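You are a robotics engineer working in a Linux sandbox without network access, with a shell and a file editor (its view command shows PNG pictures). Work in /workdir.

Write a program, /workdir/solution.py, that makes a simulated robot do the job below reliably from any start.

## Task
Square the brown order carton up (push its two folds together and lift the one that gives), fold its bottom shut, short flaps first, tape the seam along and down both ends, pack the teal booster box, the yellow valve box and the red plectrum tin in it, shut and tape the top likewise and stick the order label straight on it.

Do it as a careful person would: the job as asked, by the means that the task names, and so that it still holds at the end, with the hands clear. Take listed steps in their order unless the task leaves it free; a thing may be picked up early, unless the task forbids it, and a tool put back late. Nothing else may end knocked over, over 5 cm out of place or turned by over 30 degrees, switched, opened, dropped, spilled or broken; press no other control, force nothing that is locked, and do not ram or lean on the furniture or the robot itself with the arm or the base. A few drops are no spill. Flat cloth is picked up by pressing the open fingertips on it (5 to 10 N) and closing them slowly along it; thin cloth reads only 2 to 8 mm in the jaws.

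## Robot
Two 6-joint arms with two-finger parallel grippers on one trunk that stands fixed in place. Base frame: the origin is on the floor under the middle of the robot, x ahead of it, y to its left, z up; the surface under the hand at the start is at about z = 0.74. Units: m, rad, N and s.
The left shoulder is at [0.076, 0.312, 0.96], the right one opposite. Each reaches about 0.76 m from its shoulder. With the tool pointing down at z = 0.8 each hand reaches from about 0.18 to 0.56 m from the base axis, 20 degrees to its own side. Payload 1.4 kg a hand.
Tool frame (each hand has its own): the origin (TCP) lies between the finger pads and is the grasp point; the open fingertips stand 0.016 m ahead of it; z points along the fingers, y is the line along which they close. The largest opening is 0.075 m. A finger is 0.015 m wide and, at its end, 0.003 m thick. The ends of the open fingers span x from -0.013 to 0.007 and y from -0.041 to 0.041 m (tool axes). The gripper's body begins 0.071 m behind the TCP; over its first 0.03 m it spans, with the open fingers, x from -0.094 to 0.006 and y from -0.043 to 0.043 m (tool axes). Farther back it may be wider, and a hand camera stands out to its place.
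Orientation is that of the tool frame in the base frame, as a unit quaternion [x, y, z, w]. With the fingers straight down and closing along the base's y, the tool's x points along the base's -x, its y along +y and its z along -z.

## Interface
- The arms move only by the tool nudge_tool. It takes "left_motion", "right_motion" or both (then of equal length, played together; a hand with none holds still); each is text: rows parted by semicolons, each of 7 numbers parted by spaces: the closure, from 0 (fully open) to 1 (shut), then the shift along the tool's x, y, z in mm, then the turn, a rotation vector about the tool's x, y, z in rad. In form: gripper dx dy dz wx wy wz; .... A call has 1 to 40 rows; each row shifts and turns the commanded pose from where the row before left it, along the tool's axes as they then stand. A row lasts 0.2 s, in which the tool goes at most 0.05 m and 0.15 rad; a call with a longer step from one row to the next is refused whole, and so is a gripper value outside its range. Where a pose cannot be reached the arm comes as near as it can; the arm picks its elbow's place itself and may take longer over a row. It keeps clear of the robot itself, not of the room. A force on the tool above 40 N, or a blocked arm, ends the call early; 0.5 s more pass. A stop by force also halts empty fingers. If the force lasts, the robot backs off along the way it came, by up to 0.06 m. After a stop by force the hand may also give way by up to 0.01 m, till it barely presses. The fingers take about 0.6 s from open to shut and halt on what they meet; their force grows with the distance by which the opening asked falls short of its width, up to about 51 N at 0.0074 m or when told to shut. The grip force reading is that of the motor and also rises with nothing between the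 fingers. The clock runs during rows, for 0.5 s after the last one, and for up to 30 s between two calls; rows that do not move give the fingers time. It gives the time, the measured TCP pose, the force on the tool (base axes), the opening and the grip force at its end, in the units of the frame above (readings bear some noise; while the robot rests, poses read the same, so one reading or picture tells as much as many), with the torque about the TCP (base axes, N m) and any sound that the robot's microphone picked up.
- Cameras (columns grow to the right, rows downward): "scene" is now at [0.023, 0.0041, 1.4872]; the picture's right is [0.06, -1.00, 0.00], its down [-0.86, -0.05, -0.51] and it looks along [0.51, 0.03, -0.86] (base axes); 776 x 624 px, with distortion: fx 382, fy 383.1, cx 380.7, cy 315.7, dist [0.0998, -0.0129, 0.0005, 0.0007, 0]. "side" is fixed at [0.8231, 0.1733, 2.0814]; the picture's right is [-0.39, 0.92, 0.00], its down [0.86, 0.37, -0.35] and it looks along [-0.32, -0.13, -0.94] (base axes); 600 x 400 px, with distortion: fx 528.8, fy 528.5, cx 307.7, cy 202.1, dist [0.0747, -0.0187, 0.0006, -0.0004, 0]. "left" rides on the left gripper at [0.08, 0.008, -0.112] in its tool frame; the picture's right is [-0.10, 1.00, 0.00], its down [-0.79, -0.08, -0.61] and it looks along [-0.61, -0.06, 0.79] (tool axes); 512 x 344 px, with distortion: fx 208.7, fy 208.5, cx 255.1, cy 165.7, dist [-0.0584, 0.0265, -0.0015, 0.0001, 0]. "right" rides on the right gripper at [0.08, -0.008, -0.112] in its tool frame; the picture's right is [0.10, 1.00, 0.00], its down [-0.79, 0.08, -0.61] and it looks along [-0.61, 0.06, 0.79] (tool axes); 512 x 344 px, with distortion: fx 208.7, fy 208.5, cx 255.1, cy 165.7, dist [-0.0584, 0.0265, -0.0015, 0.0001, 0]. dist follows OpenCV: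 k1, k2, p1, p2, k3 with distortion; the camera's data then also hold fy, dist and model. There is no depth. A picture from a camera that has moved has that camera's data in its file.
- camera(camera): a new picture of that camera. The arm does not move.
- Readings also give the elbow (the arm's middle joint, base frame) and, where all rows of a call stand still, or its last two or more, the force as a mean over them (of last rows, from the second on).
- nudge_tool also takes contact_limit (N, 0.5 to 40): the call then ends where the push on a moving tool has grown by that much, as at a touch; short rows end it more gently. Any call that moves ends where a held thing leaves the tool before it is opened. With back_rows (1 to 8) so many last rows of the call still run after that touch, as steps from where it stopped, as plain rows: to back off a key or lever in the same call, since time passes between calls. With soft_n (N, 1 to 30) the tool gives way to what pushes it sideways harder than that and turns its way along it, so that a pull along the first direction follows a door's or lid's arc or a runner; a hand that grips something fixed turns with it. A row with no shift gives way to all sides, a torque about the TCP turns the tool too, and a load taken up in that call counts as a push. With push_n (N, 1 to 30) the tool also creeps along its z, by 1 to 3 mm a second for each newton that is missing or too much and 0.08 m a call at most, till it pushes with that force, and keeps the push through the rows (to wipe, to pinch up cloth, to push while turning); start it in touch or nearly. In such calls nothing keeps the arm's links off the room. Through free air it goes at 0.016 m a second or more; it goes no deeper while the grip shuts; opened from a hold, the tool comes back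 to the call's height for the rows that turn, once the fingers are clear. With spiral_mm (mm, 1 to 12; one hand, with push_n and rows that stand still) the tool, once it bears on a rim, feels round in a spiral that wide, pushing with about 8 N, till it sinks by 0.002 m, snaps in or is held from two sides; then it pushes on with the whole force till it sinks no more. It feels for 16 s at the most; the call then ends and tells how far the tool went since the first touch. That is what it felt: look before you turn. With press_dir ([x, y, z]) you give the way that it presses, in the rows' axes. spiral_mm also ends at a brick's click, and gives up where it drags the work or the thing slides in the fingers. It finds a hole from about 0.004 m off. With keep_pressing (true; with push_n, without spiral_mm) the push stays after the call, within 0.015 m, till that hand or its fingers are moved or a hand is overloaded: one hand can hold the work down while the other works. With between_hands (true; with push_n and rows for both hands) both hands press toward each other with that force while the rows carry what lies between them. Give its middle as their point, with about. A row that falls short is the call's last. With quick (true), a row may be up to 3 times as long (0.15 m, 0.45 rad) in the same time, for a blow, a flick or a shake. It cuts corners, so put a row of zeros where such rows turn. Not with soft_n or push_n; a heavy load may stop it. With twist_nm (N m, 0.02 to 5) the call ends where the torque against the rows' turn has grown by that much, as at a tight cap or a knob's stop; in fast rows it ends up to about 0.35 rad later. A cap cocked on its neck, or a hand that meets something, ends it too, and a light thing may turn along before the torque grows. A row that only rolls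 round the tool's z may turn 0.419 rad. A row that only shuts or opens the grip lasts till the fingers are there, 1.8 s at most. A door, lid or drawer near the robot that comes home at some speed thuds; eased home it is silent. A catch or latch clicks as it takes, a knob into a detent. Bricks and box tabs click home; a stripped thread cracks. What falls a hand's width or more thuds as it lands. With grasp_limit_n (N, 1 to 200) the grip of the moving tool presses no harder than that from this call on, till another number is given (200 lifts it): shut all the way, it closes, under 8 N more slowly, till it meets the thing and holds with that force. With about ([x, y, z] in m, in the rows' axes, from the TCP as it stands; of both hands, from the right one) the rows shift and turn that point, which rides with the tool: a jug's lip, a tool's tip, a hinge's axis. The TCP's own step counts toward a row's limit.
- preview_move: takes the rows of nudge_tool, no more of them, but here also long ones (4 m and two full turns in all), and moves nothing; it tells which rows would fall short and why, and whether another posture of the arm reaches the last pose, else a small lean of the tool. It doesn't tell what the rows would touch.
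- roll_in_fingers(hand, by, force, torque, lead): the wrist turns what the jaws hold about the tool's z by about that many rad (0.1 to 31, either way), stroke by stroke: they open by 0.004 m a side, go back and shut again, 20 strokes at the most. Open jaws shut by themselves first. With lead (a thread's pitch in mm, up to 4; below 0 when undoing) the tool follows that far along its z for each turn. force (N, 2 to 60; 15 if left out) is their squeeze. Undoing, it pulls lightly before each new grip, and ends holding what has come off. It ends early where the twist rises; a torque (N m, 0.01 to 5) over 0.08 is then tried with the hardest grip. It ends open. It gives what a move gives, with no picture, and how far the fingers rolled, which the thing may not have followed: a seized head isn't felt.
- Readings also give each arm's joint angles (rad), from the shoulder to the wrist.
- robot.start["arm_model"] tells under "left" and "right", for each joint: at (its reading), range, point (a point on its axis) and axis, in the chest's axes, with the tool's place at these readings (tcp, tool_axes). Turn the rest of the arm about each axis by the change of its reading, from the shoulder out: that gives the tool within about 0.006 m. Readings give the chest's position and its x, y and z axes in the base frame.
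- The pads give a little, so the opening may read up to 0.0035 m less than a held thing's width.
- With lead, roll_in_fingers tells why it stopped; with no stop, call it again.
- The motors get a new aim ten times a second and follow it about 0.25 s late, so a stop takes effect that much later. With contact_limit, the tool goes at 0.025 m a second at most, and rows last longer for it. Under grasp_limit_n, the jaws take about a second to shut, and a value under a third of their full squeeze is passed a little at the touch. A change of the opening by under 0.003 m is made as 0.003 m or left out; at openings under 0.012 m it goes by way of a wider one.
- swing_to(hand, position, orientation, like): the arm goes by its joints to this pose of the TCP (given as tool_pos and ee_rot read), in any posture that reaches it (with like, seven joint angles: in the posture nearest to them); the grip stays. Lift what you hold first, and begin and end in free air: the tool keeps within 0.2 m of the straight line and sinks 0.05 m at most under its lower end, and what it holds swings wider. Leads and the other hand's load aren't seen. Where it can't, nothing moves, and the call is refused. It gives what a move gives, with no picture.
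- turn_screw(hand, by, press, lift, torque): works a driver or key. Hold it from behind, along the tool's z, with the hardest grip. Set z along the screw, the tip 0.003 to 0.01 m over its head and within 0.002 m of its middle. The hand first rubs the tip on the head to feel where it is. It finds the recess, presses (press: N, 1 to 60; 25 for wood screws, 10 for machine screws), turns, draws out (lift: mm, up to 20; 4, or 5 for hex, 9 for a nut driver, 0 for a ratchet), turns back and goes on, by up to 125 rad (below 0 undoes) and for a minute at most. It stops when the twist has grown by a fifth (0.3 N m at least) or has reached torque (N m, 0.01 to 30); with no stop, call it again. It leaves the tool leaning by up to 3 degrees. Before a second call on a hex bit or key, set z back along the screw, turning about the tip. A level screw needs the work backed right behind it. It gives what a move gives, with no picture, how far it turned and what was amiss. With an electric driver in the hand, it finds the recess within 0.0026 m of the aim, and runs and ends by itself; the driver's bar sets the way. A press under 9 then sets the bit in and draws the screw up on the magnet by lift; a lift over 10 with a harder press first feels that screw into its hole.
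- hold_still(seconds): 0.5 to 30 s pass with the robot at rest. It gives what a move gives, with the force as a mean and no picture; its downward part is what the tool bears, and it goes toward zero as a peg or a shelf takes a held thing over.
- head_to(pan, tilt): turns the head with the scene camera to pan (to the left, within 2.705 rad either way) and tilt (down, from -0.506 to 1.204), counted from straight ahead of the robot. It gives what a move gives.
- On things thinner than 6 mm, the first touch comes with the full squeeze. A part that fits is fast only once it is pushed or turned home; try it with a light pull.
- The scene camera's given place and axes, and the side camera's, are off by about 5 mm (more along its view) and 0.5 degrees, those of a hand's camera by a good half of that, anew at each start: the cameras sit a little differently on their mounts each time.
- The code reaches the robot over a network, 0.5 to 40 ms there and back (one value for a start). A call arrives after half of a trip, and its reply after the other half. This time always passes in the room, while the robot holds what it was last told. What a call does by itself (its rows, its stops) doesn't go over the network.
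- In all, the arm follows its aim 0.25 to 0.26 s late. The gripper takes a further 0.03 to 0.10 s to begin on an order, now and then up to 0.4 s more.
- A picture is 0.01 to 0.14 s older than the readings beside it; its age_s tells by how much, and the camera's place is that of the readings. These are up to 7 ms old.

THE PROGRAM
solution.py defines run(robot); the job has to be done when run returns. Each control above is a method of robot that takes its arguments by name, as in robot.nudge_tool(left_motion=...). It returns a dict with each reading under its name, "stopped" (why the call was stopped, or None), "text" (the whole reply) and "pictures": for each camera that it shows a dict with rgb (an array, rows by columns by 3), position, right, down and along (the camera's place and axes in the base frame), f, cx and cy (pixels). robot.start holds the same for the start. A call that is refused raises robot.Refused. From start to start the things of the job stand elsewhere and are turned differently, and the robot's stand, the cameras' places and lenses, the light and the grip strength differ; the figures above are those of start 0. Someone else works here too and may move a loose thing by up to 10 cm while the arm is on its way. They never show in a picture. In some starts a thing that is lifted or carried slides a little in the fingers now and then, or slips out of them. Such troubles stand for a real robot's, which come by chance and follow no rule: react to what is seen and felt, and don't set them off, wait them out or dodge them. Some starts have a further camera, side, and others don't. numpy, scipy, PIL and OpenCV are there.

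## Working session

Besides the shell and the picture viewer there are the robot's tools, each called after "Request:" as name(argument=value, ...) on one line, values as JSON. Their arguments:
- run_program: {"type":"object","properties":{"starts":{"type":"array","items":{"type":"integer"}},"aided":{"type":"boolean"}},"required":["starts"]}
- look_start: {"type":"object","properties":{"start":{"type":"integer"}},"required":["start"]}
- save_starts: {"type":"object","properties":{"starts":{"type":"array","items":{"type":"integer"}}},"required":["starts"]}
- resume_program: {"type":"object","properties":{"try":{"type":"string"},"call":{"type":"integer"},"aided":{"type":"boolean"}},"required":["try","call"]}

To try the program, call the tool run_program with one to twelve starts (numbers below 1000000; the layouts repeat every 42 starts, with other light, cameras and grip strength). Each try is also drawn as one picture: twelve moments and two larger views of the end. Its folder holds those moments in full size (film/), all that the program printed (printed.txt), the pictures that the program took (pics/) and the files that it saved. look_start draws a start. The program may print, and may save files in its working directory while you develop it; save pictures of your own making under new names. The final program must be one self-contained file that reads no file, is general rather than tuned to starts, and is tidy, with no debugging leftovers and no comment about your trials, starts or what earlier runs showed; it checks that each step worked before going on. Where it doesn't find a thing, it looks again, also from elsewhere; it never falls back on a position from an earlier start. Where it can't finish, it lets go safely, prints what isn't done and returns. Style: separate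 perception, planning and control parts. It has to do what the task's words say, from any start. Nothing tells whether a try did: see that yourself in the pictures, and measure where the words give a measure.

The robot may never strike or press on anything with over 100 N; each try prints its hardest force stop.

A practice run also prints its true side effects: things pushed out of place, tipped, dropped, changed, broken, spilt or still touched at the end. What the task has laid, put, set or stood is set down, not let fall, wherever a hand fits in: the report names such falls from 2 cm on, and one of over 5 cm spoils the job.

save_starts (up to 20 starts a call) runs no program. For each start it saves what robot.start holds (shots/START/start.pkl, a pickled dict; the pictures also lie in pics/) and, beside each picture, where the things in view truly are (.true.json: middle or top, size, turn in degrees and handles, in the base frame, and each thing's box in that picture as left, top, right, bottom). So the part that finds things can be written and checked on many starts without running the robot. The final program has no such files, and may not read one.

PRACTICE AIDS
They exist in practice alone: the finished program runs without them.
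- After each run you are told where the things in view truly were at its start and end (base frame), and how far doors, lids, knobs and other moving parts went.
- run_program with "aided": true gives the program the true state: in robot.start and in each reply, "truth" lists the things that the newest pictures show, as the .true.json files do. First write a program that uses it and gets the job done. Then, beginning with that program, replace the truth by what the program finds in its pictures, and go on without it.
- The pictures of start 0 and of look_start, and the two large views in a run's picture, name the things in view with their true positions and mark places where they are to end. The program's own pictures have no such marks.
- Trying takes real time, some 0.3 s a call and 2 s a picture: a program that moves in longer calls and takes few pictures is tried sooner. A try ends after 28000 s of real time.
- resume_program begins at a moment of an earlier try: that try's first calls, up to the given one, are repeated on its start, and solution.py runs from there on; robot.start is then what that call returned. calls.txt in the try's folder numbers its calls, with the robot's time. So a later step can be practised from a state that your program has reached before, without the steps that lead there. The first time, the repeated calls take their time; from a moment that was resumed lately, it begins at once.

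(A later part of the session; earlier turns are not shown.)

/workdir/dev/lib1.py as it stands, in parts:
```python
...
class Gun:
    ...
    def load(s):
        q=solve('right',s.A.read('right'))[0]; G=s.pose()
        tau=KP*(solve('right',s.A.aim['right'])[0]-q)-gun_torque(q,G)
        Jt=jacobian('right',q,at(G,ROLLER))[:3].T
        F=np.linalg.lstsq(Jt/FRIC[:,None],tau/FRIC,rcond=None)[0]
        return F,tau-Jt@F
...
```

```bash
cd /workdir; cat dev/e10.py; echo -------; cat dev/e13.py; echo -------; cat dev/e17.py; echo ------; cat dev/e2.py; echo -----; cat dev/e6.py
```

```text
L,W,H,FL,TH=.22,.15,.10,.075,.0035
def held(h,p,R,off,F):
    return bearing(h,pose(p-R@off,R),F,p)
def job(A,robot):
    def state(tag):
        T=show(A,tag); a,b=at(A.read('left'),eL),at(A.read('right'),eR); print('    tips',a,b,'D %.3f'%np.linalg.norm(a-b),'lean',[round(np.degrees(np.arcsin(A.read(h)[:3,2]@u))) for h in HANDS]); return T
    c,u=np.array([0.465,0.09,0.74]),heading(-90)
    P=lambda a,z: c+a*u+z*Z
    w=0.012; RL,RR=tool(u,30),tool(u,-30); A.closure['right']=1-w/0.075
    eL=NAIL-0.003*Y; eR=NAIL+(w/2+0.003)*Y; O=np.zeros(3)
    A.move(step=0.015,left=held('left',P(-0.12,0.02),RL,eL,O),right=held('right',P(0.272,0.035),RR,eR,O))
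    A.move(step=0.01,left=held('left',P(-0.12,-0.005),RL,eL,O),right=held('right',P(0.272,0.001),RR,eR,O))
    A.move(step=0.008,left=held('left',P(-0.11,0),RL,eL,4*u-4*Z),right=held('right',P(0.26,0.003),RR,eR,-4*u))
    state('touch')
    def arc(th,F):
        t=np.radians(th); p=P(0.11+W*np.cos(t),TH+W*np.sin(t)); d=unit(p-P(-0.11,TH))
        return held('left',P(-0.11,0),RL,eL,F*(d@u)*u-4*Z),held('right',p,RR,eR,-F*d)
    for th,F in ((2,10),(12,16),(14,22),(25,20),(35,15),(50,12),(65,10),(80,8),(95,7)):
        l,r=arc(th,F); A.move(step=0.008,left=l,right=r); state('%d %d'%(th,F))
    A.move(step=0.015,left=held('left',P(-0.115,0),RL,eL,-3*Z),right=held('right',P(0.25,0.14),RR,eR,O)); state('free')
    robot.hold_still(seconds=5); state('free')
-------
def job(A,robot):
    state=lambda tag: cstate(A,tag)
    c,u=np.array([0.463,0.086,0.74]),heading(-90)
    P=lambda a,z: c+a*u+z*Z
    RL=tool(u,30); eL=NAIL-0.003*Y
    def corner(th,M,pre,w):
        t=np.radians(th); p=np.radians(max(55,th/2)); rad=np.cos(t)*u+np.sin(t)*Z; tan=-np.sin(t)*u+np.cos(t)*Z
        b=w*np.cos(p)/np.sin(t); R=tool(u,np.degrees(p)-90)
        G=pose(P(0.11,TH)+(W-b)*rad-TH*tan-R@(NAIL-w/2*Y),R)
        return bearing('right',G,M/(W-b/2)*tan-pre*Z)
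    for w in (0.03,0.05):
        A.closure['right']=1-w/0.075; A.move(step=0.005,right=corner(90,0.4,2,w))
    A.move(step=0.01,left=held('left',P(-0.11,0.015),RL,eL,2*u))
    c=c+0.07*u
    A.move(step=0.01,left=held('left',P(-0.11,0.015),RL,eL,4*u),right=corner(90,0.4,0,w)); T=state('shift')
    c,u=carton(T)
    A.move(step=0.01,right=corner(95,0.4,6,w))
    A.move(step=0.03,left=[held('left',P(-0.13,0.02),RL,eL),held('left',P(-0.27,0.2),RL,eL)]); state('left off')
    A.move(step=0.01,right=[corner(th,0.4,5,w) for th in (110,125,135)]); state('over')
    robot.hold_still(seconds=9)
    A.move(step=0.01,right=[shifted(corner(th,0.1,0,w),0.012*Z) for th in (125,110,95)]); state('back')
    A.move(step=0.02,right=held('right',P(0.16,0.2),tool(u,-35),NAIL)); T=state('free')
    c,u=carton(T); v=np.cross(Z,u); C=c+(W/2+TH)*Z
    A.closure.update(left=0,right=0)
    edge=np.array([-0.013,0,TIP])
    def clasp(C,beta,gap,F):
        w=np.cos(np.radians(beta))*v-np.sin(np.radians(beta))*Z; out={}
        for h,m in (('left',u),('right',-u)):
            out[h]=held(h,C-(L/2+TH+gap)*m,clasp_tool(m,w,35),edge,F*m+(0.6*Z if F else 0))
        return out
    def chainmove(items,**kw): return A.move(left=[i['left'] for i in items],right=[i['right'] for i in items],**kw)
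    b0=35
    print([[round(solve(h,g)[1],2) for h,g in clasp(C+dz*Z,b0+db,0,0).items()] for dz,db in ((0.12,0),(0,0),(0.09,0),(0.09,45),(0.09,90),(0.05,90))])
    A.swing(**clasp(C+0.10*Z,b0,0.04,0)); A.move(**clasp(C,b0,0.03,0)); state('ready')
    A.move(step=0.01,**clasp(C,b0,0,7)); state('clasp')
    C2=np.array([0.42,0,0.91])
    A.move(step=0.015,**clasp(C+0.05*Z,b0,0,7)); state('lift')
    chainmove([clasp(C2,b0+d,0,7) for d in (15,30,45)],step=0.015,spin=0.08); state('45')
    chainmove([clasp(C2,b0+d,0,7) for d in (60,75,90)],step=0.015,spin=0.08); state('90')
    C2[2]=0.865
    A.move(step=0.01,**clasp(C2,b0+90,0,7)); state('down')
    A.move(step=0.01,**clasp(C2,b0+90,0.03,0)); state('open')
-------
def chain2(A,items,**kw): return A.move(left=[i['left'] for i in items],right=[i['right'] for i in items],**kw)
def job(A,robot):
    state=lambda tag: cstate(A,tag)
    x0,y0,yaw=.465,-.022,-88; x1,y1=.41,0; az=-90; psi=58
    def B(s,lift):
        R=turn(Z,yaw+(az-yaw)*s)@turn(X,-90*s)
        return pose([x0+(x1-x0)*s,y0+(y1-y0)*s,.74+np.abs(R[2])@[.114,.125,.0785]+lift],R)
    G=B(0,0)@flap_grip(-25,psi); G[2,3]-=0.012; v=B(0,0)[:3,1]
    A.closure['right']=0
    A.move(right=shifted(A.aim['right'],0.05*Z))
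    A.swing(right=shifted(G,-0.07*v+0.06*Z)); A.move(right=[shifted(G,-0.06*v),G],step=0.015)
    A.closure['right']=1
    A.move(right=B(0,0)@flap_grip(-25,psi),step=0.004,rest=2); state('pinch')
    A.move(right=[B(s,0.015)@flap_grip(-25+15*s,psi) for s in np.linspace(0.1,1,10)],step=0.025,spin=0.1); state('turn')
    G=B(1,-0.006)@flap_grip(-10,psi)
    A.move(right=G,step=0.008); T=state('down')
    A.grip(right=0.5); A.move(right=shifted(G,0.06*Z-0.05*Y),step=0.015); T=state('free')
    t=heading(T['C']['yaw']); n=np.cross(Z,t); C=np.array(T['C']['centre'])+0.0768*n; C[2]=0.9165; print(C)
    def press(phi,p,d=0.055,off=0):
        out={}; p=np.radians(p)
        for h,e in (('left',-1),('right',1)):
            f=np.radians(phi); along=np.cos(f)*Z-np.sin(f)*e*t; o=np.sin(f)*Z+np.cos(f)*e*t
            R=axes(-np.cos(p)*e*t-np.sin(p)*Z,x=e*t)
            out[h]=held(h,C+e*0.11*t+d*along+(TH+off)*o,R,NAIL,-3*o*(off==0))
        return out
    A.closure.update(left=0,right=0)
    P=press(0,50,off=0.03)
    A.swing(**{h:shifted(g,0.06*Z) for h,g in P.items()}); A.move(**P); A.settle(**P); state('ready')
    chain2(A,[press(*a) for a in ((0,50),(25,55))],step=0.008); state('25')
    chain2(A,[press(*a) for a in ((50,58),(75,60))],step=0.01); state('75')
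    chain2(A,[press(100,62,d=0.045)],step=0.01); state('100')
    chain2(A,[press(125,65,d=0.04)],step=0.01); state('125'); robot.camera(camera='left'); robot.camera(camera='right')
    robot.hold_still(seconds=8)
    chain2(A,[press(90,60,off=0.02),press(50,55,off=0.05)],step=0.015); state('free')
------
def run(robot):
    A=Arms(robot)
    try: job(A,robot)
    finally: A.save()
def job(A,robot):
    G0=pose([0.402,-0.317,0.769])
    nat=gun_grip(0.03,10,False); rev=gun_grip(0.025,20,True)
    A.closure['right']=0.2
    A.swing(right=shifted(G0@nat,0.1*Z)); A.move(right=G0@nat); A.settle(right=G0@nat); A.grip(right=1)
    A.move(right=shifted(G0@nat,0.06*Z),step=0.015); print(A.err('right',shifted(G0@nat,0.06*Z)))
    show(A,'lift',what=['red tape gun'])
    G1=pose(np.array([0.50,-0.285,0.769])-turn(Z,52)@ROLL,turn(Z,52))
    A.move(right=shifted(G1@nat,0.06*Z),step=0.02,spin=0.08); A.move(right=G1@nat,step=0.01); A.settle(right=G1@nat)
    G1=A.read('right')@inv(nat); print(G1[:3])
    A.grip(right=0.2); A.move(right=shifted(G1@nat,0.09*Z))
    G1=pose([*G1[:2,3],0.769],turn(Z,np.degrees(np.arctan2(G1[1,0],G1[0,0]))))
    A.swing(right=shifted(G1@rev,0.09*Z)); A.move(right=G1@rev); A.settle(right=G1@rev); print(A.err('right',G1@rev))
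    show(A,'regrasp',cam='right',what=['red tape gun'])
    A.grip(right=1); print(A.width('right'))
    A.move(right=shifted(G1@rev,0.16*Z),step=0.015); print(A.err('right',shifted(G1@rev,0.16*Z)))
    show(A,'lift',what=['red tape gun'])
    T=heading(170)
    G=gun_at(np.array([0.50,-0.08,0.86]),T,20)@rev
    A.swing(right=G,step=0.025); print(A.err('right',G)); A.settle(right=G); print(A.err('right',G),A.joints('right'))
    show(A,'ready',what=['red tape gun'])

    A.closure['left']=0
    RL=turn(Y,-20)@DOWN
    A.swing(left=tip_pose([0.42,0.08,0.80],RL)); A.move(left=tip_pose([0.42,0.08,0.715],RL),step=0.015)
    def go(x,z,lam,tag,**kw):
        G=gun_at(np.array([0.50,-0.08,0])+T*x+z*Z,T,lam)@rev
        A.move(right=A.aim['right']@inv(go.G)@G,step=0.01,spin=0.06,**kw); go.G=G
        print(tag,'roller',at(A.read('right')@inv(rev),ROLLER),repr(A.state['text'][-90:]) if 'sound' in A.state['text'] else '')
        show(A,tag,what=['red tape gun'])
    go.G=G
    go(0,0.80,20,'near'); go(0,0.765,20,'touch'); go(0,0.74,20,'press'); go(0.04,0.74,20,'roll'); go(0.09,0.74,20,'roll'); go(0.09,0.80,20,'lift')
-----
def run(robot):
    A=Arms(robot); A.aim={h:np.array(v) for h,v in {'left': [[-0.9396926207859084, 7.424696198282562e-19, 0.34202014332566877, 0.4145276777067893], [2.7576669320263855e-19, 1.0, 2.9284987040531907e-18, 0.08], [-0.34202014332566866, -2.8462063861134887e-18, -0.9396926207859084, 0.7300350819325745], [0.0, 0.0, 0.0, 1.0]], 'right': [[0.42608645455591365, -0.8597368214341872, 0.28160776110436236, 0.38390270013524447], [-0.3346100483976, 0.1394390887954816, 0.9319832917103404, -0.05099456811594999], [-0.8405274824509468, -0.4913342430424791, -0.22826347245791828, 1.040199818416053], [0.0, 0.0, 0.0, 1.0]]}.items()}
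    try: job(A,robot)
    finally: A.save()
def job(A,robot):
    rev=gun_grip(0.025,20,True); T=heading(180); gun=Gun(A,rev)
    A.closure['left']=0
    A.move(left=shifted(A.aim['left'],0.15*Z)); A.swing(left=pose([0.28,0.45,0.97],DOWN))
    def go(c,lam,f=None,tag='',reps=1):
        for i in range(reps):
            c=np.array(c,float); F,rest=gun.load()
            if f is not None: F[2]=-f; c[2]=gun.roller()[2]
            gun.go(gun_at(c,T,lam),np.clip(F,-15,15),rest,step=0.015,spin=0.08)
        g=gun.pose()
        print(tag,'roller',gun.roller(),'axis',g[:3,2],'x',g[:3,0],'load',*gun.load(),[l for l in A.state['text'].split('\n') if not l.startswith(('left','right','t:','chest','head'))])
        show(A,tag,what=['C','red tape gun'])
    print(gun.load())
    gun.go(gun_at(np.array([0.47,0.125,0.84]),T,30),np.zeros(3))
    go([0.47,0.125,0.80],30,tag='near',reps=2); go([0.47,0.125,0.77],30,tag='near',reps=1)
    go([0.47,0.125,0],30,5,'press',2); go([0.47,0.125,0],30,10,'press',2)
    for x in (0.455,0.44,0.42,0.40): go([x,0.125,0],30,9,'roll',1)
    go([0.39,0.125,0],30,0,'ease'); go([0.37,0.125,0.84],30,None,'lift')
```

```bash
cd /workdir; cat dev/lib1.py; cat dev/mont.py; cat runs/033_start8/calls.txt | head -120; ls runs/033_start8 runs/033_start8/pics
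```

```text
import pickle
import numpy as np, cv2
from scipy.spatial.transform import Rotation
np.set_printoptions(precision=3, suppress=True, linewidth=200)
X,Y,Z=np.eye(3)
HANDS=('left','right')
def unit(v):
    v=np.asarray(v,float); return v/np.linalg.norm(v)
def turn(axis,deg): return Rotation.from_rotvec(unit(axis)*np.radians(deg)).as_matrix()
def heading(deg): return np.array([np.cos(np.radians(deg)),np.sin(np.radians(deg)),0.0])
def axes(z,x=None,y=None):
    z=unit(z)
    if x is None: x=np.cross(y,z)
    x=unit(np.asarray(x,float)-z*(np.asarray(x,float)@z))
    return np.column_stack([x,np.cross(z,x),z])
def pose(p,R=np.eye(3)):
    T=np.eye(4); T[:3,:3]=R; T[:3,3]=p; return T
def inv(T): return pose(-T[:3,:3].T@T[:3,3],T[:3,:3].T)
def at(T,p): return np.asarray(p,float)@T[:3,:3].T+T[:3,3]
def shifted(T,d): return pose(T[:3,3]+d,T[:3,:3])
def rotvec(R): return Rotation.from_matrix(R).as_rotvec()
def blend(A,B,f):
    return pose(A[:3,3]+f*(B[:3,3]-A[:3,3]),A[:3,:3]@Rotation.from_rotvec(f*rotvec(A[:3,:3].T@B[:3,:3])).as_matrix())
DOWN=axes(-Z,x=-X)
TIP=0.016
def tip_pose(p,R): return pose(np.asarray(p)-TIP*R[:,2],R)
LOW=np.array([-2.583,-1.536,0.035,-1.536,0.035,-2.059]); HIGH=np.array([3.019,2.059,3.054,1.536,3.107,2.059])
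def side(h): return 1 if h=='right' else -1
def solve(h,T):
    s=side(h); p=T[:3,3]; x,z=T[:3,0],T[:3,2]
    rel=p-0.1663*z-0.044*x-np.array([0.06,-0.3*s,0.9601]); az=np.arctan2(rel[1],rel[0])
    e=np.array([np.cos(az),np.sin(az),0]); n=np.array([-e[1],e[0],0])
    yaw=np.arcsin(np.clip(z@n,-1,1)); pitch=np.arctan2(-z[2],z@e)
    d=e*np.cos(pitch)-Z*np.sin(pitch); x0=np.cross(n,d); roll=np.arctan2(x@np.cross(z,x0),x@x0)
    r=np.hypot(rel[0],rel[1])-0.02-0.074*np.cos(pitch); up=rel[2]+0.074*np.sin(pitch)
    a,b=0.264,0.25224; D=np.hypot(r,up); Dc=np.clip(D,0.02,a+b-1e-6)
    q2=np.arctan2(r,up)-np.arccos(np.clip((a*a+Dc*Dc-b*b)/(2*a*Dc),-1,1))
    q3=np.pi-np.arccos(np.clip((a*a+b*b-Dc*Dc)/(2*a*b),-1,1))+0.24018
    q=np.array([s*az,q2,q3,pitch-q2-q3+np.pi/2,np.pi/2-s*yaw,s*roll])
    return q,min((q-LOW).min(),(HIGH-q).min(),(a+b-D-0.005)*8)
def chain(h,q):
    s=side(h); az=s*q[0]; e=np.array([np.cos(az),np.sin(az),0]); n=np.array([-e[1],e[0],0])
    B=np.array([0.06,-0.3*s,0.9601]); S=B+0.02*e
    dirn=lambda a: e*np.cos(a)-Z*np.sin(a)
    E=S+0.264*dirn(q[1]-np.pi/2); F=E+0.25224*dirn(q[1]+q[2]-np.pi/2-0.24018)
    d=dirn(q[1]+q[2]+q[3]-np.pi/2); W=F+0.074*d; yaw=-s*(q[4]-np.pi/2)
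    z=d*np.cos(yaw)+n*np.sin(yaw); x0=np.cross(n,d); x=x0*np.cos(s*q[5])+np.cross(z,x0)*np.sin(s*q[5])
    T=pose(W+0.1663*z+0.044*x,np.column_stack([x,np.cross(z,x),z]))
    return T,np.array([B,S,E,F,W,W]),np.array([s*Z,n,n,n,s*x0,s*z])
def forward(h,q): return chain(h,q)[0]
def jacobian(h,q,point=None):
    T,P,A=chain(h,q); p=T[:3,3] if point is None else point
    return np.vstack([np.cross(A,p-P).T,A.T])
class Arms:
    def __init__(s,robot):
        s.robot=robot; s.state=robot.start; s.log=[]
        s.aim={h:s.read(h) for h in HANDS}
        s.closure={h:(1.0 if s.state[h+'_grasp_force']>10 else 1-s.state[h+'_width']/0.075) for h in HANDS}
        s.closure={h:float(np.clip(v,0,1)) for h,v in s.closure.items()}
    def read(s,h): return pose(s.state[h+'_tool_pos'],Rotation.from_quat(s.state[h+'_ee_rot']).as_matrix())
    def joints(s,h): return np.delete(s.state[h+'_joint angles'],2)
    def force(s,h): return np.array(s.state[h+'_wrist_force'])
    def width(s,h): return s.state[h+'_width']
    def note(s,tag):
        s.log.append(dict(tag=tag,closure=dict(s.closure),aim={h:s.aim[h].copy() for h in HANDS},state={k:v for k,v in s.state.items() if k not in('pictures','text')}))
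    def play(s,paths,**opt):
        n=len(next(iter(paths.values())))
        for i in range(0,n,40):
            arg={}; part={h:[s.aim[h]]+list(p[i:i+40]) for h,p in paths.items()}
            for h,p in part.items():
                rows=[]
                for A,B in zip(p,p[1:]):
                    D=inv(A)@B; rows.append(' '.join('%.5f'%v for v in (s.closure[h],*(D[:3,3]*1000),*rotvec(D[:3,:3]))))
                arg[h+'_motion']=';'.join(rows)
            s.state=s.robot.nudge_tool(**arg,**opt)
            why=s.state['stopped']; extra=s.state['text'].split('t: ')[0]
            if why or extra: print('  !',(why or extra)[:230])
            for h,p in part.items(): s.aim[h]=s.read(h) if why else p[-1]
            s.note('stop' if why else 'ok')
            if why: return False
        return True
    def move(s,step=0.03,spin=0.12,rest=0,**kw):
        goals={h:kw.pop(h) for h in HANDS if h in kw}
        goals={h:(g if isinstance(g,list) else [g]) for h,g in goals.items()}
        paths={h:[] for h in goals}; last={h:s.aim[h] for h in goals}
        for k in range(len(next(iter(goals.values())))):
            n=1
            for h in goals:
                D=inv(last[h])@goals[h][k]
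                n=max(n,int(np.ceil(np.linalg.norm(D[:3,3])/step)),int(np.ceil(np.linalg.norm(rotvec(D[:3,:3]))/spin)))
            for h in goals:
                paths[h]+=[blend(last[h],goals[h][k],(i+1)/n) for i in range(n)]; last[h]=goals[h][k]
        for h in goals:
            m=min(solve(h,T)[1] for T in paths[h])
            if m<0: print('  ! out of reach',h,round(m,3),solve(h,min(paths[h],key=lambda T:solve(h,T)[1]))[0])
            paths[h]+=[paths[h][-1]]*rest
        return s.play(paths,**kw)
    def swing(s,step=0.04,**goals):
        qs={h:(solve(h,s.aim[h])[0],solve(h,g)[0]) for h,g in goals.items()}
        n=max(2,int(max(np.abs(b-a).max() for a,b in qs.values())/0.1)+1)
        return s.move(step=step,spin=0.14,**{h:[forward(h,a+(b-a)*(i+1)/n) for i in range(n-1)]+[goals[h]] for h,(a,b) in qs.items()})
    def grip(s,rest=1,**kw):
        c={h:kw.pop(h) for h in HANDS if h in kw}; s.closure.update(c)
        return s.play({h:[s.aim[h]]*rest for h in c},**kw)
    def settle(s,tries=3,tol=0.002,**goals):
        for i in range(tries):
            new={}
            for h,G in goals.items():
                M=s.read(h); e=G[:3,3]-M[:3,3]; w=rotvec(G[:3,:3]@M[:3,:3].T)
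                if np.linalg.norm(e)>tol or np.linalg.norm(w)>0.02:
                    new[h]=pose(s.aim[h][:3,3]+0.8*e,Rotation.from_rotvec(0.8*w).as_matrix()@s.aim[h][:3,:3])
            if not new: break
            s.move(**new)
    def err(s,h,G):
        M=s.read(h); return (M[:3,3]-G[:3,3])*1000,np.degrees(rotvec(M[:3,:3]@G[:3,:3].T))
    def save(s): pickle.dump(s.log,open('log.pkl','wb'))
def truth(rep): return {t['name'].replace('brown order carton','C'):t for t in rep['truth']}
def show(A,tag='',cam='scene',what=('C',)):
    r=A.robot.camera(camera=cam); T=truth(r); r=A.state
    out=[tag,'t',r['t']]
    for w in what:
        c=T.get(w,{}); out+=[w[:8],c.get('centre'),c.get('yaw'),c.get('tilt')]
    out.append(' '.join('%s%s=%.0f'%(k.split()[1][0],k.split()[2][0],v['now']) for k,v in sorted(T.items()) if k.startswith('C ') and 'now' in v and abs(v['now'])>2.5 and k!='C back wall'))
    print(*out,'FL',r['left_wrist_force'],'FR',r['right_wrist_force'])
    A.log.append(dict(tag='truth',truth=T))
    return T
ROLLER=np.array([.2355,-.0335,0]); ROLL=np.array([.1295,.026,0])
def gun_grip(gx,psi,rev):
    s,c=np.sin(np.radians(psi)),np.cos(np.radians(psi))
    return pose([gx,0,0],axes([s,0,-c],y=[0,-1.0 if rev else 1.0,0]))
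def gun_at(c,T,lam):
    l=np.radians(lam); x=-np.sin(l)*T-np.cos(l)*Z; y=-np.cos(l)*T+np.sin(l)*Z
    R=np.column_stack([x,y,np.cross(x,y)]); return pose(c-R@ROLLER,R)
KP=np.array([80,80,80,10,10,10.]); FRIC=np.array([.6,1.2,1.2,.12,.12,.12])
COM=np.array([0.11,0.01,0]); WEIGHT=4.0
def gun_torque(q,G): return jacobian('right',q,at(G,COM))[:3].T@(WEIGHT*Z)
class Gun:
    def __init__(s,A,grip): s.A=A; s.grip=grip
    def pose(s): return s.A.read('right')@inv(s.grip)
    def roller(s): return at(s.pose(),ROLLER)
    def load(s):
        q=solve('right',s.A.read('right'))[0]; G=s.pose()
        tau=KP*(solve('right',s.A.aim['right'])[0]-q)-gun_torque(q,G)
        Jt=jacobian('right',q,at(G,ROLLER))[:3].T
        F=np.linalg.lstsq(Jt/FRIC[:,None],tau/FRIC,rcond=None)[0]
        return F,tau-Jt@F
    def go(s,G,F,rest=np.zeros(6),**kw):
        q=solve('right',G@s.grip)[0]; Jt=jacobian('right',q,at(G,ROLLER))[:3].T
        dq=np.clip((gun_torque(q,G)+Jt@F+np.clip(rest,-1.5*FRIC,1.5*FRIC))/KP,-0.45,0.45)
        return s.A.move(right=forward('right',q+dq),**kw)
NAIL=np.array([-0.003,0,TIP])
def tip(A,h): return at(A.read(h),NAIL)
def TP(p,R): return pose(p-R@NAIL,R)
def bearing(h,G,F,point=None):
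    q=solve(h,G)[0]
    return forward(h,q+jacobian(h,q,at(G,NAIL) if point is None else point)[:3].T@F/KP)
def carton(T):
    c=np.array(T['C']['centre']); c[2]=0.74; return c,heading(T['C']['yaw'])
def tool(u,lean):
    return axes(np.sin(np.radians(lean))*u-np.cos(np.radians(lean))*Z,x=-np.cross(Z,u))
L,W,H,FL,TH=.22,.15,.10,.075,.0035
O=np.zeros(3)
def held(h,p,R,off,F=O):
    return bearing(h,pose(p-R@off,R),F,p)
def clasp_tool(m,w,gam,inside=-1):
    g=np.radians(gam); return axes(np.cos(g)*m+np.sin(g)*w,x=inside*(np.sin(g)*m-np.cos(g)*w))
def cstate(A,tag):
    T=truth(A.robot.camera(camera='scene')); c=T.get('C',{})
    print(tag,'t',A.state['t'],c.get('centre'),c.get('yaw'),c.get('tilt'),' '.join('%s%s=%.0f'%(k.split()[1][0],k.split()[2][0],v['now']) for k,v in sorted(T.items()) if k.startswith('C ') and 'now' in v and abs(v['now'])>2.5 and k not in('C back wall','C right wall')),'F',A.state['left_wrist_force'],A.state['right_wrist_force'])
    A.log.append(dict(tag='truth',truth=T)); return T
def flap_grip(phi,psi,sg=-1,d0=0.052):
    d=-Y*np.cos(np.radians(phi))-Z*np.sin(np.radians(phi)); n=np.cross(d,X)
    return pose(np.array([0,-H/2,W/2+TH/2])+d0*d,axes(turn(n,psi)@-d,y=sg*n))
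import sys,cv2,glob,numpy as np,os
def mont(files,cols,scale,out,flip=True,crop=None):
    ims=[]
    for f in files:
        im=cv2.imread(f)
        if flip and ('_left' in f or '_right' in f): im=im[::-1,::-1]
        if crop: im=im[crop[1]:crop[3],crop[0]:crop[2]]
        im=cv2.resize(im,None,fx=scale,fy=scale,interpolation=cv2.INTER_CUBIC if scale>1 else cv2.INTER_AREA)
        cv2.putText(im,os.path.basename(f)[:-4],(4,14),0,0.5,(0,255,255),1); ims.append(im)
    H=max(i.shape[0] for i in ims);W=max(i.shape[1] for i in ims)
    rows=(len(ims)+cols-1)//cols; o=np.zeros((rows*H,cols*W,3),np.uint8)
    for k,i in enumerate(ims): o[k//cols*H:k//cols*H+i.shape[0],k%cols*W:k%cols*W+i.shape[1]]=i
    cv2.imwrite(out,o)
if __name__=='__main__':
    crop=None; a=sys.argv[1:]
    if a[0].startswith('c='): crop=[int(v) for v in a[0][2:].split(',')]; a=a[1:]
    mont(a[2:],int(a[0]),float(a[1]),'/workdir/tmp/a.png',crop=crop)
1 2.4 s nudge_tool
2 3.5 s nudge_tool
3 4.2 s nudge_tool
4 5.0 s nudge_tool
5 6.1 s nudge_tool
6 7.4 s nudge_tool
7 8.8 s nudge_tool
8 10.1 s nudge_tool
9 10.1 s camera
10 11.5 s nudge_tool
11 11.5 s camera
12 13.2 s nudge_tool
13 13.2 s camera
14 14.6 s nudge_tool
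15 14.6 s camera
16 16.0 s nudge_tool
17 16.0 s camera
18 17.2 s nudge_tool
19 17.2 s camera
20 18.6 s nudge_tool
21 18.6 s camera
22 19.9 s nudge_tool
23 19.9 s camera
24 21.3 s nudge_tool
25 21.3 s camera
26 22.9 s nudge_tool
27 24.0 s nudge_tool
28 25.1 s nudge_tool
29 26.2 s nudge_tool
30 28.4 s nudge_tool
31 28.4 s camera
32 29.6 s nudge_tool
33 32.2 s nudge_tool
34 32.2 s camera
35 34.9 s nudge_tool
36 34.9 s camera
37 44.5 s hold_still
38 47.8 s nudge_tool
39 47.8 s camera
40 49.3 s nudge_tool
41 50.4 s nudge_tool
42 55.7 s nudge_tool
43 58.0 s nudge_tool
44 59.8 s nudge_tool
45 59.8 s camera
46 64.3 s nudge_tool
47 64.3 s camera
48 65.5 s nudge_tool
49 65.5 s camera
50 67.3 s nudge_tool
51 69.0 s nudge_tool
52 69.0 s camera
53 72.1 s nudge_tool
54 73.0 s nudge_tool
55 73.8 s nudge_tool
56 74.5 s nudge_tool
57 75.3 s nudge_tool
58 75.3 s camera
59 77.6 s nudge_tool
60 77.6 s camera
61 79.5 s nudge_tool
62 79.5 s camera
63 80.7 s nudge_tool
64 80.7 s camera
65 81.9 s nudge_tool
66 81.9 s camera
67 82.0 s camera
68 82.0 s camera
69 90.5 s hold_still
70 93.1 s nudge_tool
71 93.1 s camera
runs/033_start8:
calls.txt
film
film.png
log.pkl
pics
printed.txt
solution.py

runs/033_start8/pics:
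056_scene.json
056_scene.png
058_scene.json
058_scene.png
060_scene.json
060_scene.png
063_scene.json
063_scene.png
070_scene.json
070_scene.png
072_scene.json
072_scene.png
074_scene.json
074_scene.png
076_scene.json
076_scene.png
078_scene.json
078_scene.png
079_left.json
079_left.png
080_right.json
080_right.png
084_scene.json
084_scene.png
```

View /workdir/start0/pics/000_scene.png

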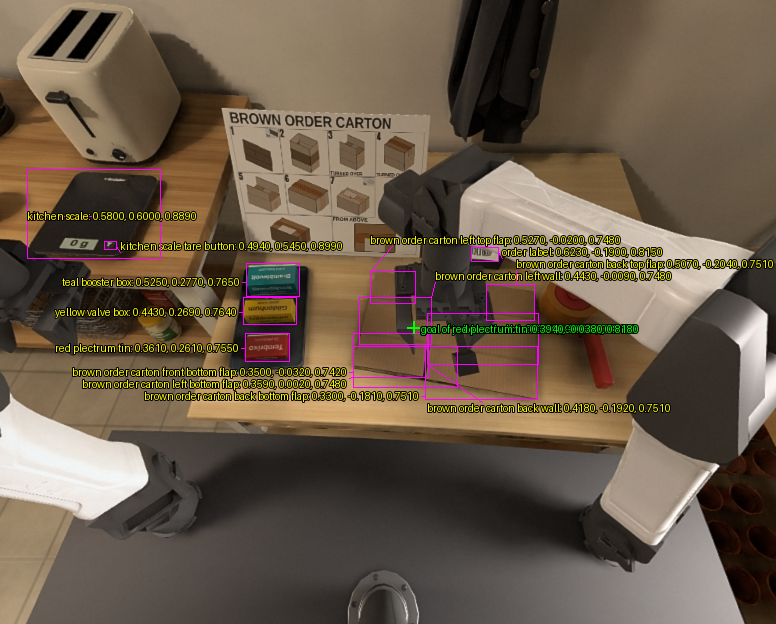

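View /workdir/runs/033_start8/film.png

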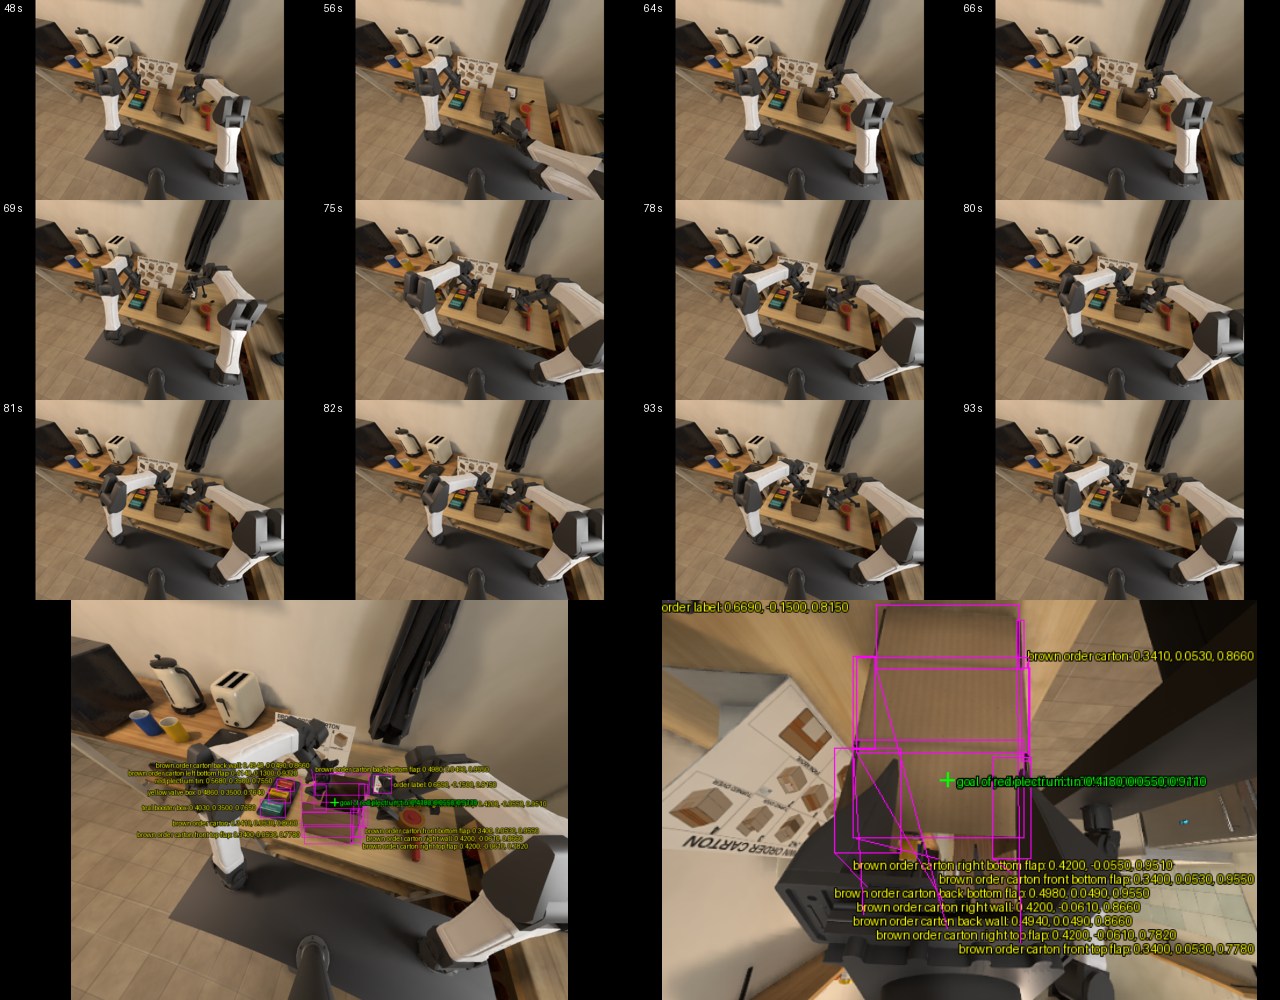

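```bash
cd /workdir; cat runs/033_start8/printed.txt; ls shots | head -60; python3 -c "
import json;d=json.load(open('shots/8/pics/000_scene.true.json'))
for t in (d if isinstance(d,list) else d.get('things',d)): print(t)"
```

```text
  ! out of reach right -0.055 [0.132 0.848 0.647 1.591 0.962 0.098]
pinch t 59.8 [0.469, -0.021, 0.744] -89.0 2 bb=-18 lw=92 F [0.2, -0.4, -1.5] [1.0, 1.2, -3.5]
turn t 64.3 [0.338, 0.001, 0.873] -91.0 91 bb=-8 lw=89 F [-0.2, -0.2, -2.6] [-10.5, -3.0, -3.6]
down t 65.5 [0.335, 0.007, 0.871] -90.0 92 bb=-8 lw=89 F [-0.8, -0.8, -1.5] [6.9, 0.3, 6.2]
free t 69.0 [0.333, 0.003, 0.866] -91.0 90 bb=-5 lw=89 F [-0.3, -0.8, -1.2] [-5.4, -0.2, -3.4]
[0.41  0.002 0.916]
ready t 75.3 [0.333, 0.003, 0.866] -91.0 90 bb=-5 lw=89 F [3.1, -0.5, -1.1] [-6.7, -1.6, -2.9]
25 t 77.6 [0.334, 0.01, 0.866] -87.0 90 bb=-5 lb=27 lw=86 rb=10 F [-5.9, 6.2, -1.4] [-6.5, -6.4, -2.5]
75 t 79.5 [0.336, 0.022, 0.866] -85.0 90 bb=-5 fb=-5 lb=62 lw=85 rb=18 F [-0.2, 7.1, 6.8] [-2.8, -9.4, 5.1]
100 t 80.7 [0.337, 0.023, 0.866] -85.0 90 bb=-5 fb=-4 lb=82 lw=87 rb=20 F [0.4, 2.3, 7.4] [1.7, -5.6, 13.4]
125 t 81.9 [0.338, 0.023, 0.866] -85.0 90 bb=-5 fb=-4 lb=101 lw=88 rb=19 F [0.4, -1.3, 5.9] [2.6, -5.1, 18.9]
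free t 93.1 [0.341, 0.053, 0.866] -89.0 90 bb=-5 lb=60 lw=87 rb=8 F [-0.3, -0.8, -2.9] [-0.6, 1.1, -2.7]
0
1
10
11
12
13
14
15
16
17
18
19
2
20
21
22
23
24
25
26
27
28
29
3
30
31
32
33
34
35
36
37
38
39
4
40
41
42
43
5
6
7
8
9
{'name': 'brown order carton', 'centre': [0.465, 0.09, 0.742], 'size': [0.22, 0.101, 0.004], 'yaw': -90.0, 'tilt': 0, 'foot_top_z': [0.74, 0.743]}
{'name': 'teal booster box', 'centre': [0.403, 0.35, 0.765], 'size': [0.105, 0.055, 0.042], 'yaw': -90.0, 'tilt': 0, 'foot_top_z': [0.744, 0.786], 'box': [295, 313, 334, 339]}
{'name': 'brown order carton inside', 'top': [0.42, 0.09, 0.818], 'size': [0.208, 0.138], 'yaw': -90.0}
{'name': 'yellow valve box', 'centre': [0.486, 0.35, 0.764], 'size': [0.1, 0.04, 0.04], 'yaw': -90.0, 'tilt': 0, 'foot_top_z': [0.744, 0.784], 'box': [316, 299, 342, 316]}
{'name': 'red plectrum tin', 'centre': [0.568, 0.35, 0.755], 'size': [0.085, 0.052, 0.022], 'yaw': -90.0, 'tilt': 0, 'foot_top_z': [0.744, 0.766], 'box': [325, 279, 348, 298]}
{'name': 'order label', 'centre': [0.669, -0.15, 0.815], 'size': [0.076, 0.114, 0.0], 'yaw': -90.0, 'tilt': 0, 'foot_top_z': [0.814, 0.816]}
{'name': 'brown order carton back bottom flap', 'centre': [0.376, -0.06, 0.751], 'handles': [[0.346, -0.096, 0.751]], 'moves': 'turns', 'axis': [0.0, -1.0, 0.0], 'pivot': [0.414, -0.06, 0.751], 'now': 0.0, 'shut_open': [90.0, 0.0], 'box': [401, 348, 478, 392]}
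{'name': 'brown order carton front bottom flap', 'centre': [0.376, 0.09, 0.742], 'handles': [[0.346, 0.126, 0.742]], 'moves': 'turns', 'axis': [0.0, 1.0, 0.0], 'pivot': [0.414, 0.09, 0.742], 'now': 0.0, 'shut_open': [90.0, 0.0], 'box': [353, 349, 422, 378]}
{'name': 'brown order carton left bottom flap', 'centre': [0.38, 0.125, 0.748], 'handles': [[0.35, 0.101, 0.749]], 'moves': 'turns', 'axis': [0.0, -1.0, 0.03], 'pivot': [0.418, 0.125, 0.748], 'now': 0.0, 'shut_open': [90.0, 0.0], 'box': [353, 336, 406, 368]}
{'name': 'brown order carton back wall', 'centre': [0.465, -0.06, 0.751], 'moves': 'turns', 'axis': [-1.0, 0.0, 0.0], 'pivot': [0.465, -0.17, 0.749], 'now': 178.0, 'shut_open': [90.0, 0.0], 'box': [406, 321, 482, 368]}
{'name': 'order tray', 'centre': [0.485, 0.35, 0.746], 'size': [0.15, 0.26, 0.012], 'yaw': -90.0, 'tilt': 0, 'foot_top_z': [0.74, 0.752], 'box': [289, 275, 359, 346]}
{'name': 'brown order carton left wall', 'centre': [0.465, 0.125, 0.748], 'moves': 'turns', 'axis': [-1.0, 0.0, 0.0], 'pivot': [0.465, 0.05, 0.749], 'now': 2.0, 'shut_open': [90.0, 0.0], 'box': [361, 312, 413, 347]}
{'name': 'brown order carton back top flap', 'centre': [0.554, -0.06, 0.751], 'handles': [[0.584, -0.06, 0.751]], 'moves': 'turns', 'axis': [0.0, 1.0, 0.0], 'pivot': [0.516, -0.06, 0.751], 'now': 0.0, 'shut_open': [90.0, 0.0], 'box': [415, 304, 483, 338]}
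{'name': 'brown order carton left top flap', 'centre': [0.55, 0.125, 0.748], 'handles': [[0.58, 0.125, 0.748]], 'moves': 'turns', 'axis': [0.0, 1.0, -0.03], 'pivot': [0.512, 0.125, 0.748], 'now': 0.0, 'shut_open': [90.0, 0.0], 'box': [371, 296, 417, 322]}
{'name': 'brown order carton front top flap', 'centre': [0.554, 0.09, 0.742], 'handles': [[0.584, 0.09, 0.742]], 'moves': 'turns', 'axis': [0.0, -1.0, 0.0], 'pivot': [0.516, 0.09, 0.742], 'now': 0.0, 'shut_open': [90.0, 0.0], 'box': [380, 296, 419, 322]}
{'name': 'red tape gun', 'centre': [0.496, -0.3, 0.769], 'size': [0.307, 0.125, 0.058], 'yaw': 0.0, 'tilt': 0, 'foot_top_z': [0.74, 0.798], 'handles': [[0.402, -0.317, 0.769]], 'box': [504, 336, 546, 409]}
```

```bash
cd /workdir; cat dev/s1.py; cat dev/s4.py; cat tmp/ortho.py; python3 dev/mont.py c=225,100,435,270 1 5 start0/pics/000_scene.png; ls shots/0/pics
```

```text
import sys; sys.path.insert(0,'/workdir/dev')
from lib0 import *
import kin
Z=np.array([0,0,1.])
def gunR(T,lam):
    l=np.radians(lam); x=-np.sin(l)*T-np.cos(l)*Z; y=-np.cos(l)*T+np.sin(l)*Z
    return np.column_stack([x,y,np.cross(x,y)])
def grip(psi,rev=False,under=False):
    s,c=np.sin(np.radians(psi)),np.cos(np.radians(psi))
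    z=np.array([s,0,-c]); y=np.array([0,1.,0])*(-1 if rev else 1)
    return np.column_stack([np.cross(y,z),y,z])
ROLLER=np.array([.2355,-.0335,0])
def seg(p,a,b):
    d=b-a; t=np.clip(((p-a)*d).sum(-1)/(d*d).sum(-1),0,1); return np.linalg.norm(p-a-t[...,None]*d,axis=-1)
def clear(h,p,R,extra=()):
    q,reach,P=kin.ik(h,p,R)
    x,z=R[...,0],R[...,2]
    pts=[(P['W'],.04),(P['J4'],.045),(p-.1*z-.044*x,.055),(p-.112*z+.08*x,.025)]+list(extra)
    c=[]
    for k,(pt,r) in enumerate(pts):
        c.append(np.hypot(np.maximum(pt[...,0]-.165,0),np.maximum(pt[...,2]-.86,0))-r)
        c.append(seg(pt,P['S']-np.array([0,0,.1]),P['S'])-r-.05)
        c.append(seg(pt,P['S'],P['E'])-r-.04)
        if k>1: c.append(seg(pt,P['E'],P['J4'])-r-.035)
    return np.min(c,0)
def score(h,C,T,G,gx,top):
    best=[]
    for s,dz,lams in ((-.122,-.05,range(-10,45,10)),(-.11,.012,range(-10,45,10)),(0,.012,range(-10,70,10)),(.122,0,range(45,90,10)),(.122,-.05,range(55,100,10)),(.122,-.05,[25])):
        m=[]
        for lam in lams:
            Rg=gunR(T,lam); c=C+s*T+(top+dz)*Z
            p=c+Rg@(np.array([gx,0,0])-ROLLER); R=np.broadcast_to(Rg@G,p.shape[:-1]+(3,3))
            m.append(np.minimum(kin.margin(h,p,R),6*clear(h,p,R,[(c+Rg@(np.array([-.05,0,0])-ROLLER),.02)])))
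        best.append(np.max(m,0))
    return np.min(best,0)
if __name__=='__main__':
    X,Y=np.meshgrid(np.arange(.30,.52,.02),np.arange(-.2,.16,.02),indexing='ij'); C=np.stack([X,Y,0*X],-1)
    for h,rev,psis in (('right',False,(0,20,35,50)),('right',True,(0,30,50)),('left',True,(0,30,50)),('left',False,(30,50))):
      for psi in psis:
        out=[]
        for az in (0,30,60,90,105,120,135,150,165,180,195,210,240,270):
            T=np.array([np.cos(np.radians(az)),np.sin(np.radians(az)),0])
            m=np.minimum(score(h,C,T,grip(psi,rev),.035,.847),score(h,C,T,grip(psi,rev),.035,.918))
            i=np.unravel_index(m.argmax(),m.shape)
            if m[i]>0.03: out.append('az%d:%.2f@(%.2f,%.2f)n%d'%(az,m[i],X[i],Y[i],(m>0.08).sum()))
        print(h,rev,psi,*out)
exec(open('/workdir/dev/core.py').read()+open('/workdir/dev/aid.py').read())
for h,a0,a1 in (('right',-270,-210),('right',-270,-200),('right',-90,-30),('left',-90,-30),('left',-270,-210),('left',-90,-20)):
  out=[]
  for x,y,zc in ((.36,0,.866),(.42,0,.866),(.47,0,.866),(.42,-.08,.866),(.42,.06,.866),(.36,0,.795),(.47,0,.795)):
    best=[]
    for psi in range(-60,70,10):
      for sg in (1,-1):
        best.append((round(float(min(solve(h,pose([x,y,zc],turn(Z,a)@turn(X,-90))@flap_grip(-8,psi,sg))[1] for a in np.linspace(a0,a1,5))),2),psi,sg))
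    out.append(max(best))
  print(h,a0,a1,out)
import cv2,numpy as np,pickle,sys
def project(cam,P):
    P=np.asarray(P,float); d=P-np.asarray(cam['position'])
    x=d@np.asarray(cam['right']);y=d@np.asarray(cam['down']);z=d@np.asarray(cam['along'])
    x=x/z;y=y/z
    k1,k2,p1,p2,k3=cam['dist'];r2=x*x+y*y;g=1+k1*r2+k2*r2*r2+k3*r2**3
    return np.stack([cam['f']*(x*g+2*p1*x*y+p2*(r2+2*x*x))+cam['cx'],cam['fy']*(y*g+p1*(r2+2*y*y)+2*p2*x*y)+cam['cy']],-1)
def ortho(cam,z,x0=0.15,x1=0.85,y0=-0.65,y1=0.5,res=0.002):
    xs=np.arange(x1,x0,-res);ys=np.arange(y1,y0,-res)
    X,Y=np.meshgrid(xs,ys,indexing='ij')
    uv=project(cam,np.stack([X,Y,np.full_like(X,z)],-1)).astype(np.float32)
    return cv2.remap(np.ascontiguousarray(cam['rgb'][...,::-1]),uv[...,0],uv[...,1],cv2.INTER_CUBIC)
import json
def load(f):
    c=json.load(open(f+'.json')); c['rgb']=cv2.imread(f+'.png')[...,::-1]; return c
def grid(o,x0,x1,y0,y1,res,s=0.1):
    for x in np.arange(np.ceil(x0/s)*s,x1,s):
        r=int((x1-x)/res); cv2.putText(o,'%.2f'%x,(2,r+4),0,0.4,(0,255,255),1)
        for y in np.arange(np.ceil(y0/s)*s,y1,s): cv2.circle(o,(int((y1-y)/res),r),1,(255,255,0),-1)
    for y in np.arange(np.ceil(y0/s)*s,y1,s):
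        c=int((y1-y)/res); cv2.putText(o,'%.2f'%y,(c-14,10),0,0.35,(0,255,255),1)
    return o
def ray(c,u,v):
    K=np.array([[c['f'],0,c['cx']],[0,c['fy'],c['cy']],[0,0,1]])
    x,y=cv2.undistortPoints(np.array([[[u,v]]],float),K,np.array(c['dist'],float))[0,0]
    return np.array(c['position']),np.array(c['along'])+x*np.array(c['right'])+y*np.array(c['down'])
000_left.json
000_left.png
000_left.true.json
000_right.json
000_right.png
000_right.true.json
000_scene.json
000_scene.png
000_scene.true.json
000_side.json
000_side.png
000_side.true.json
```

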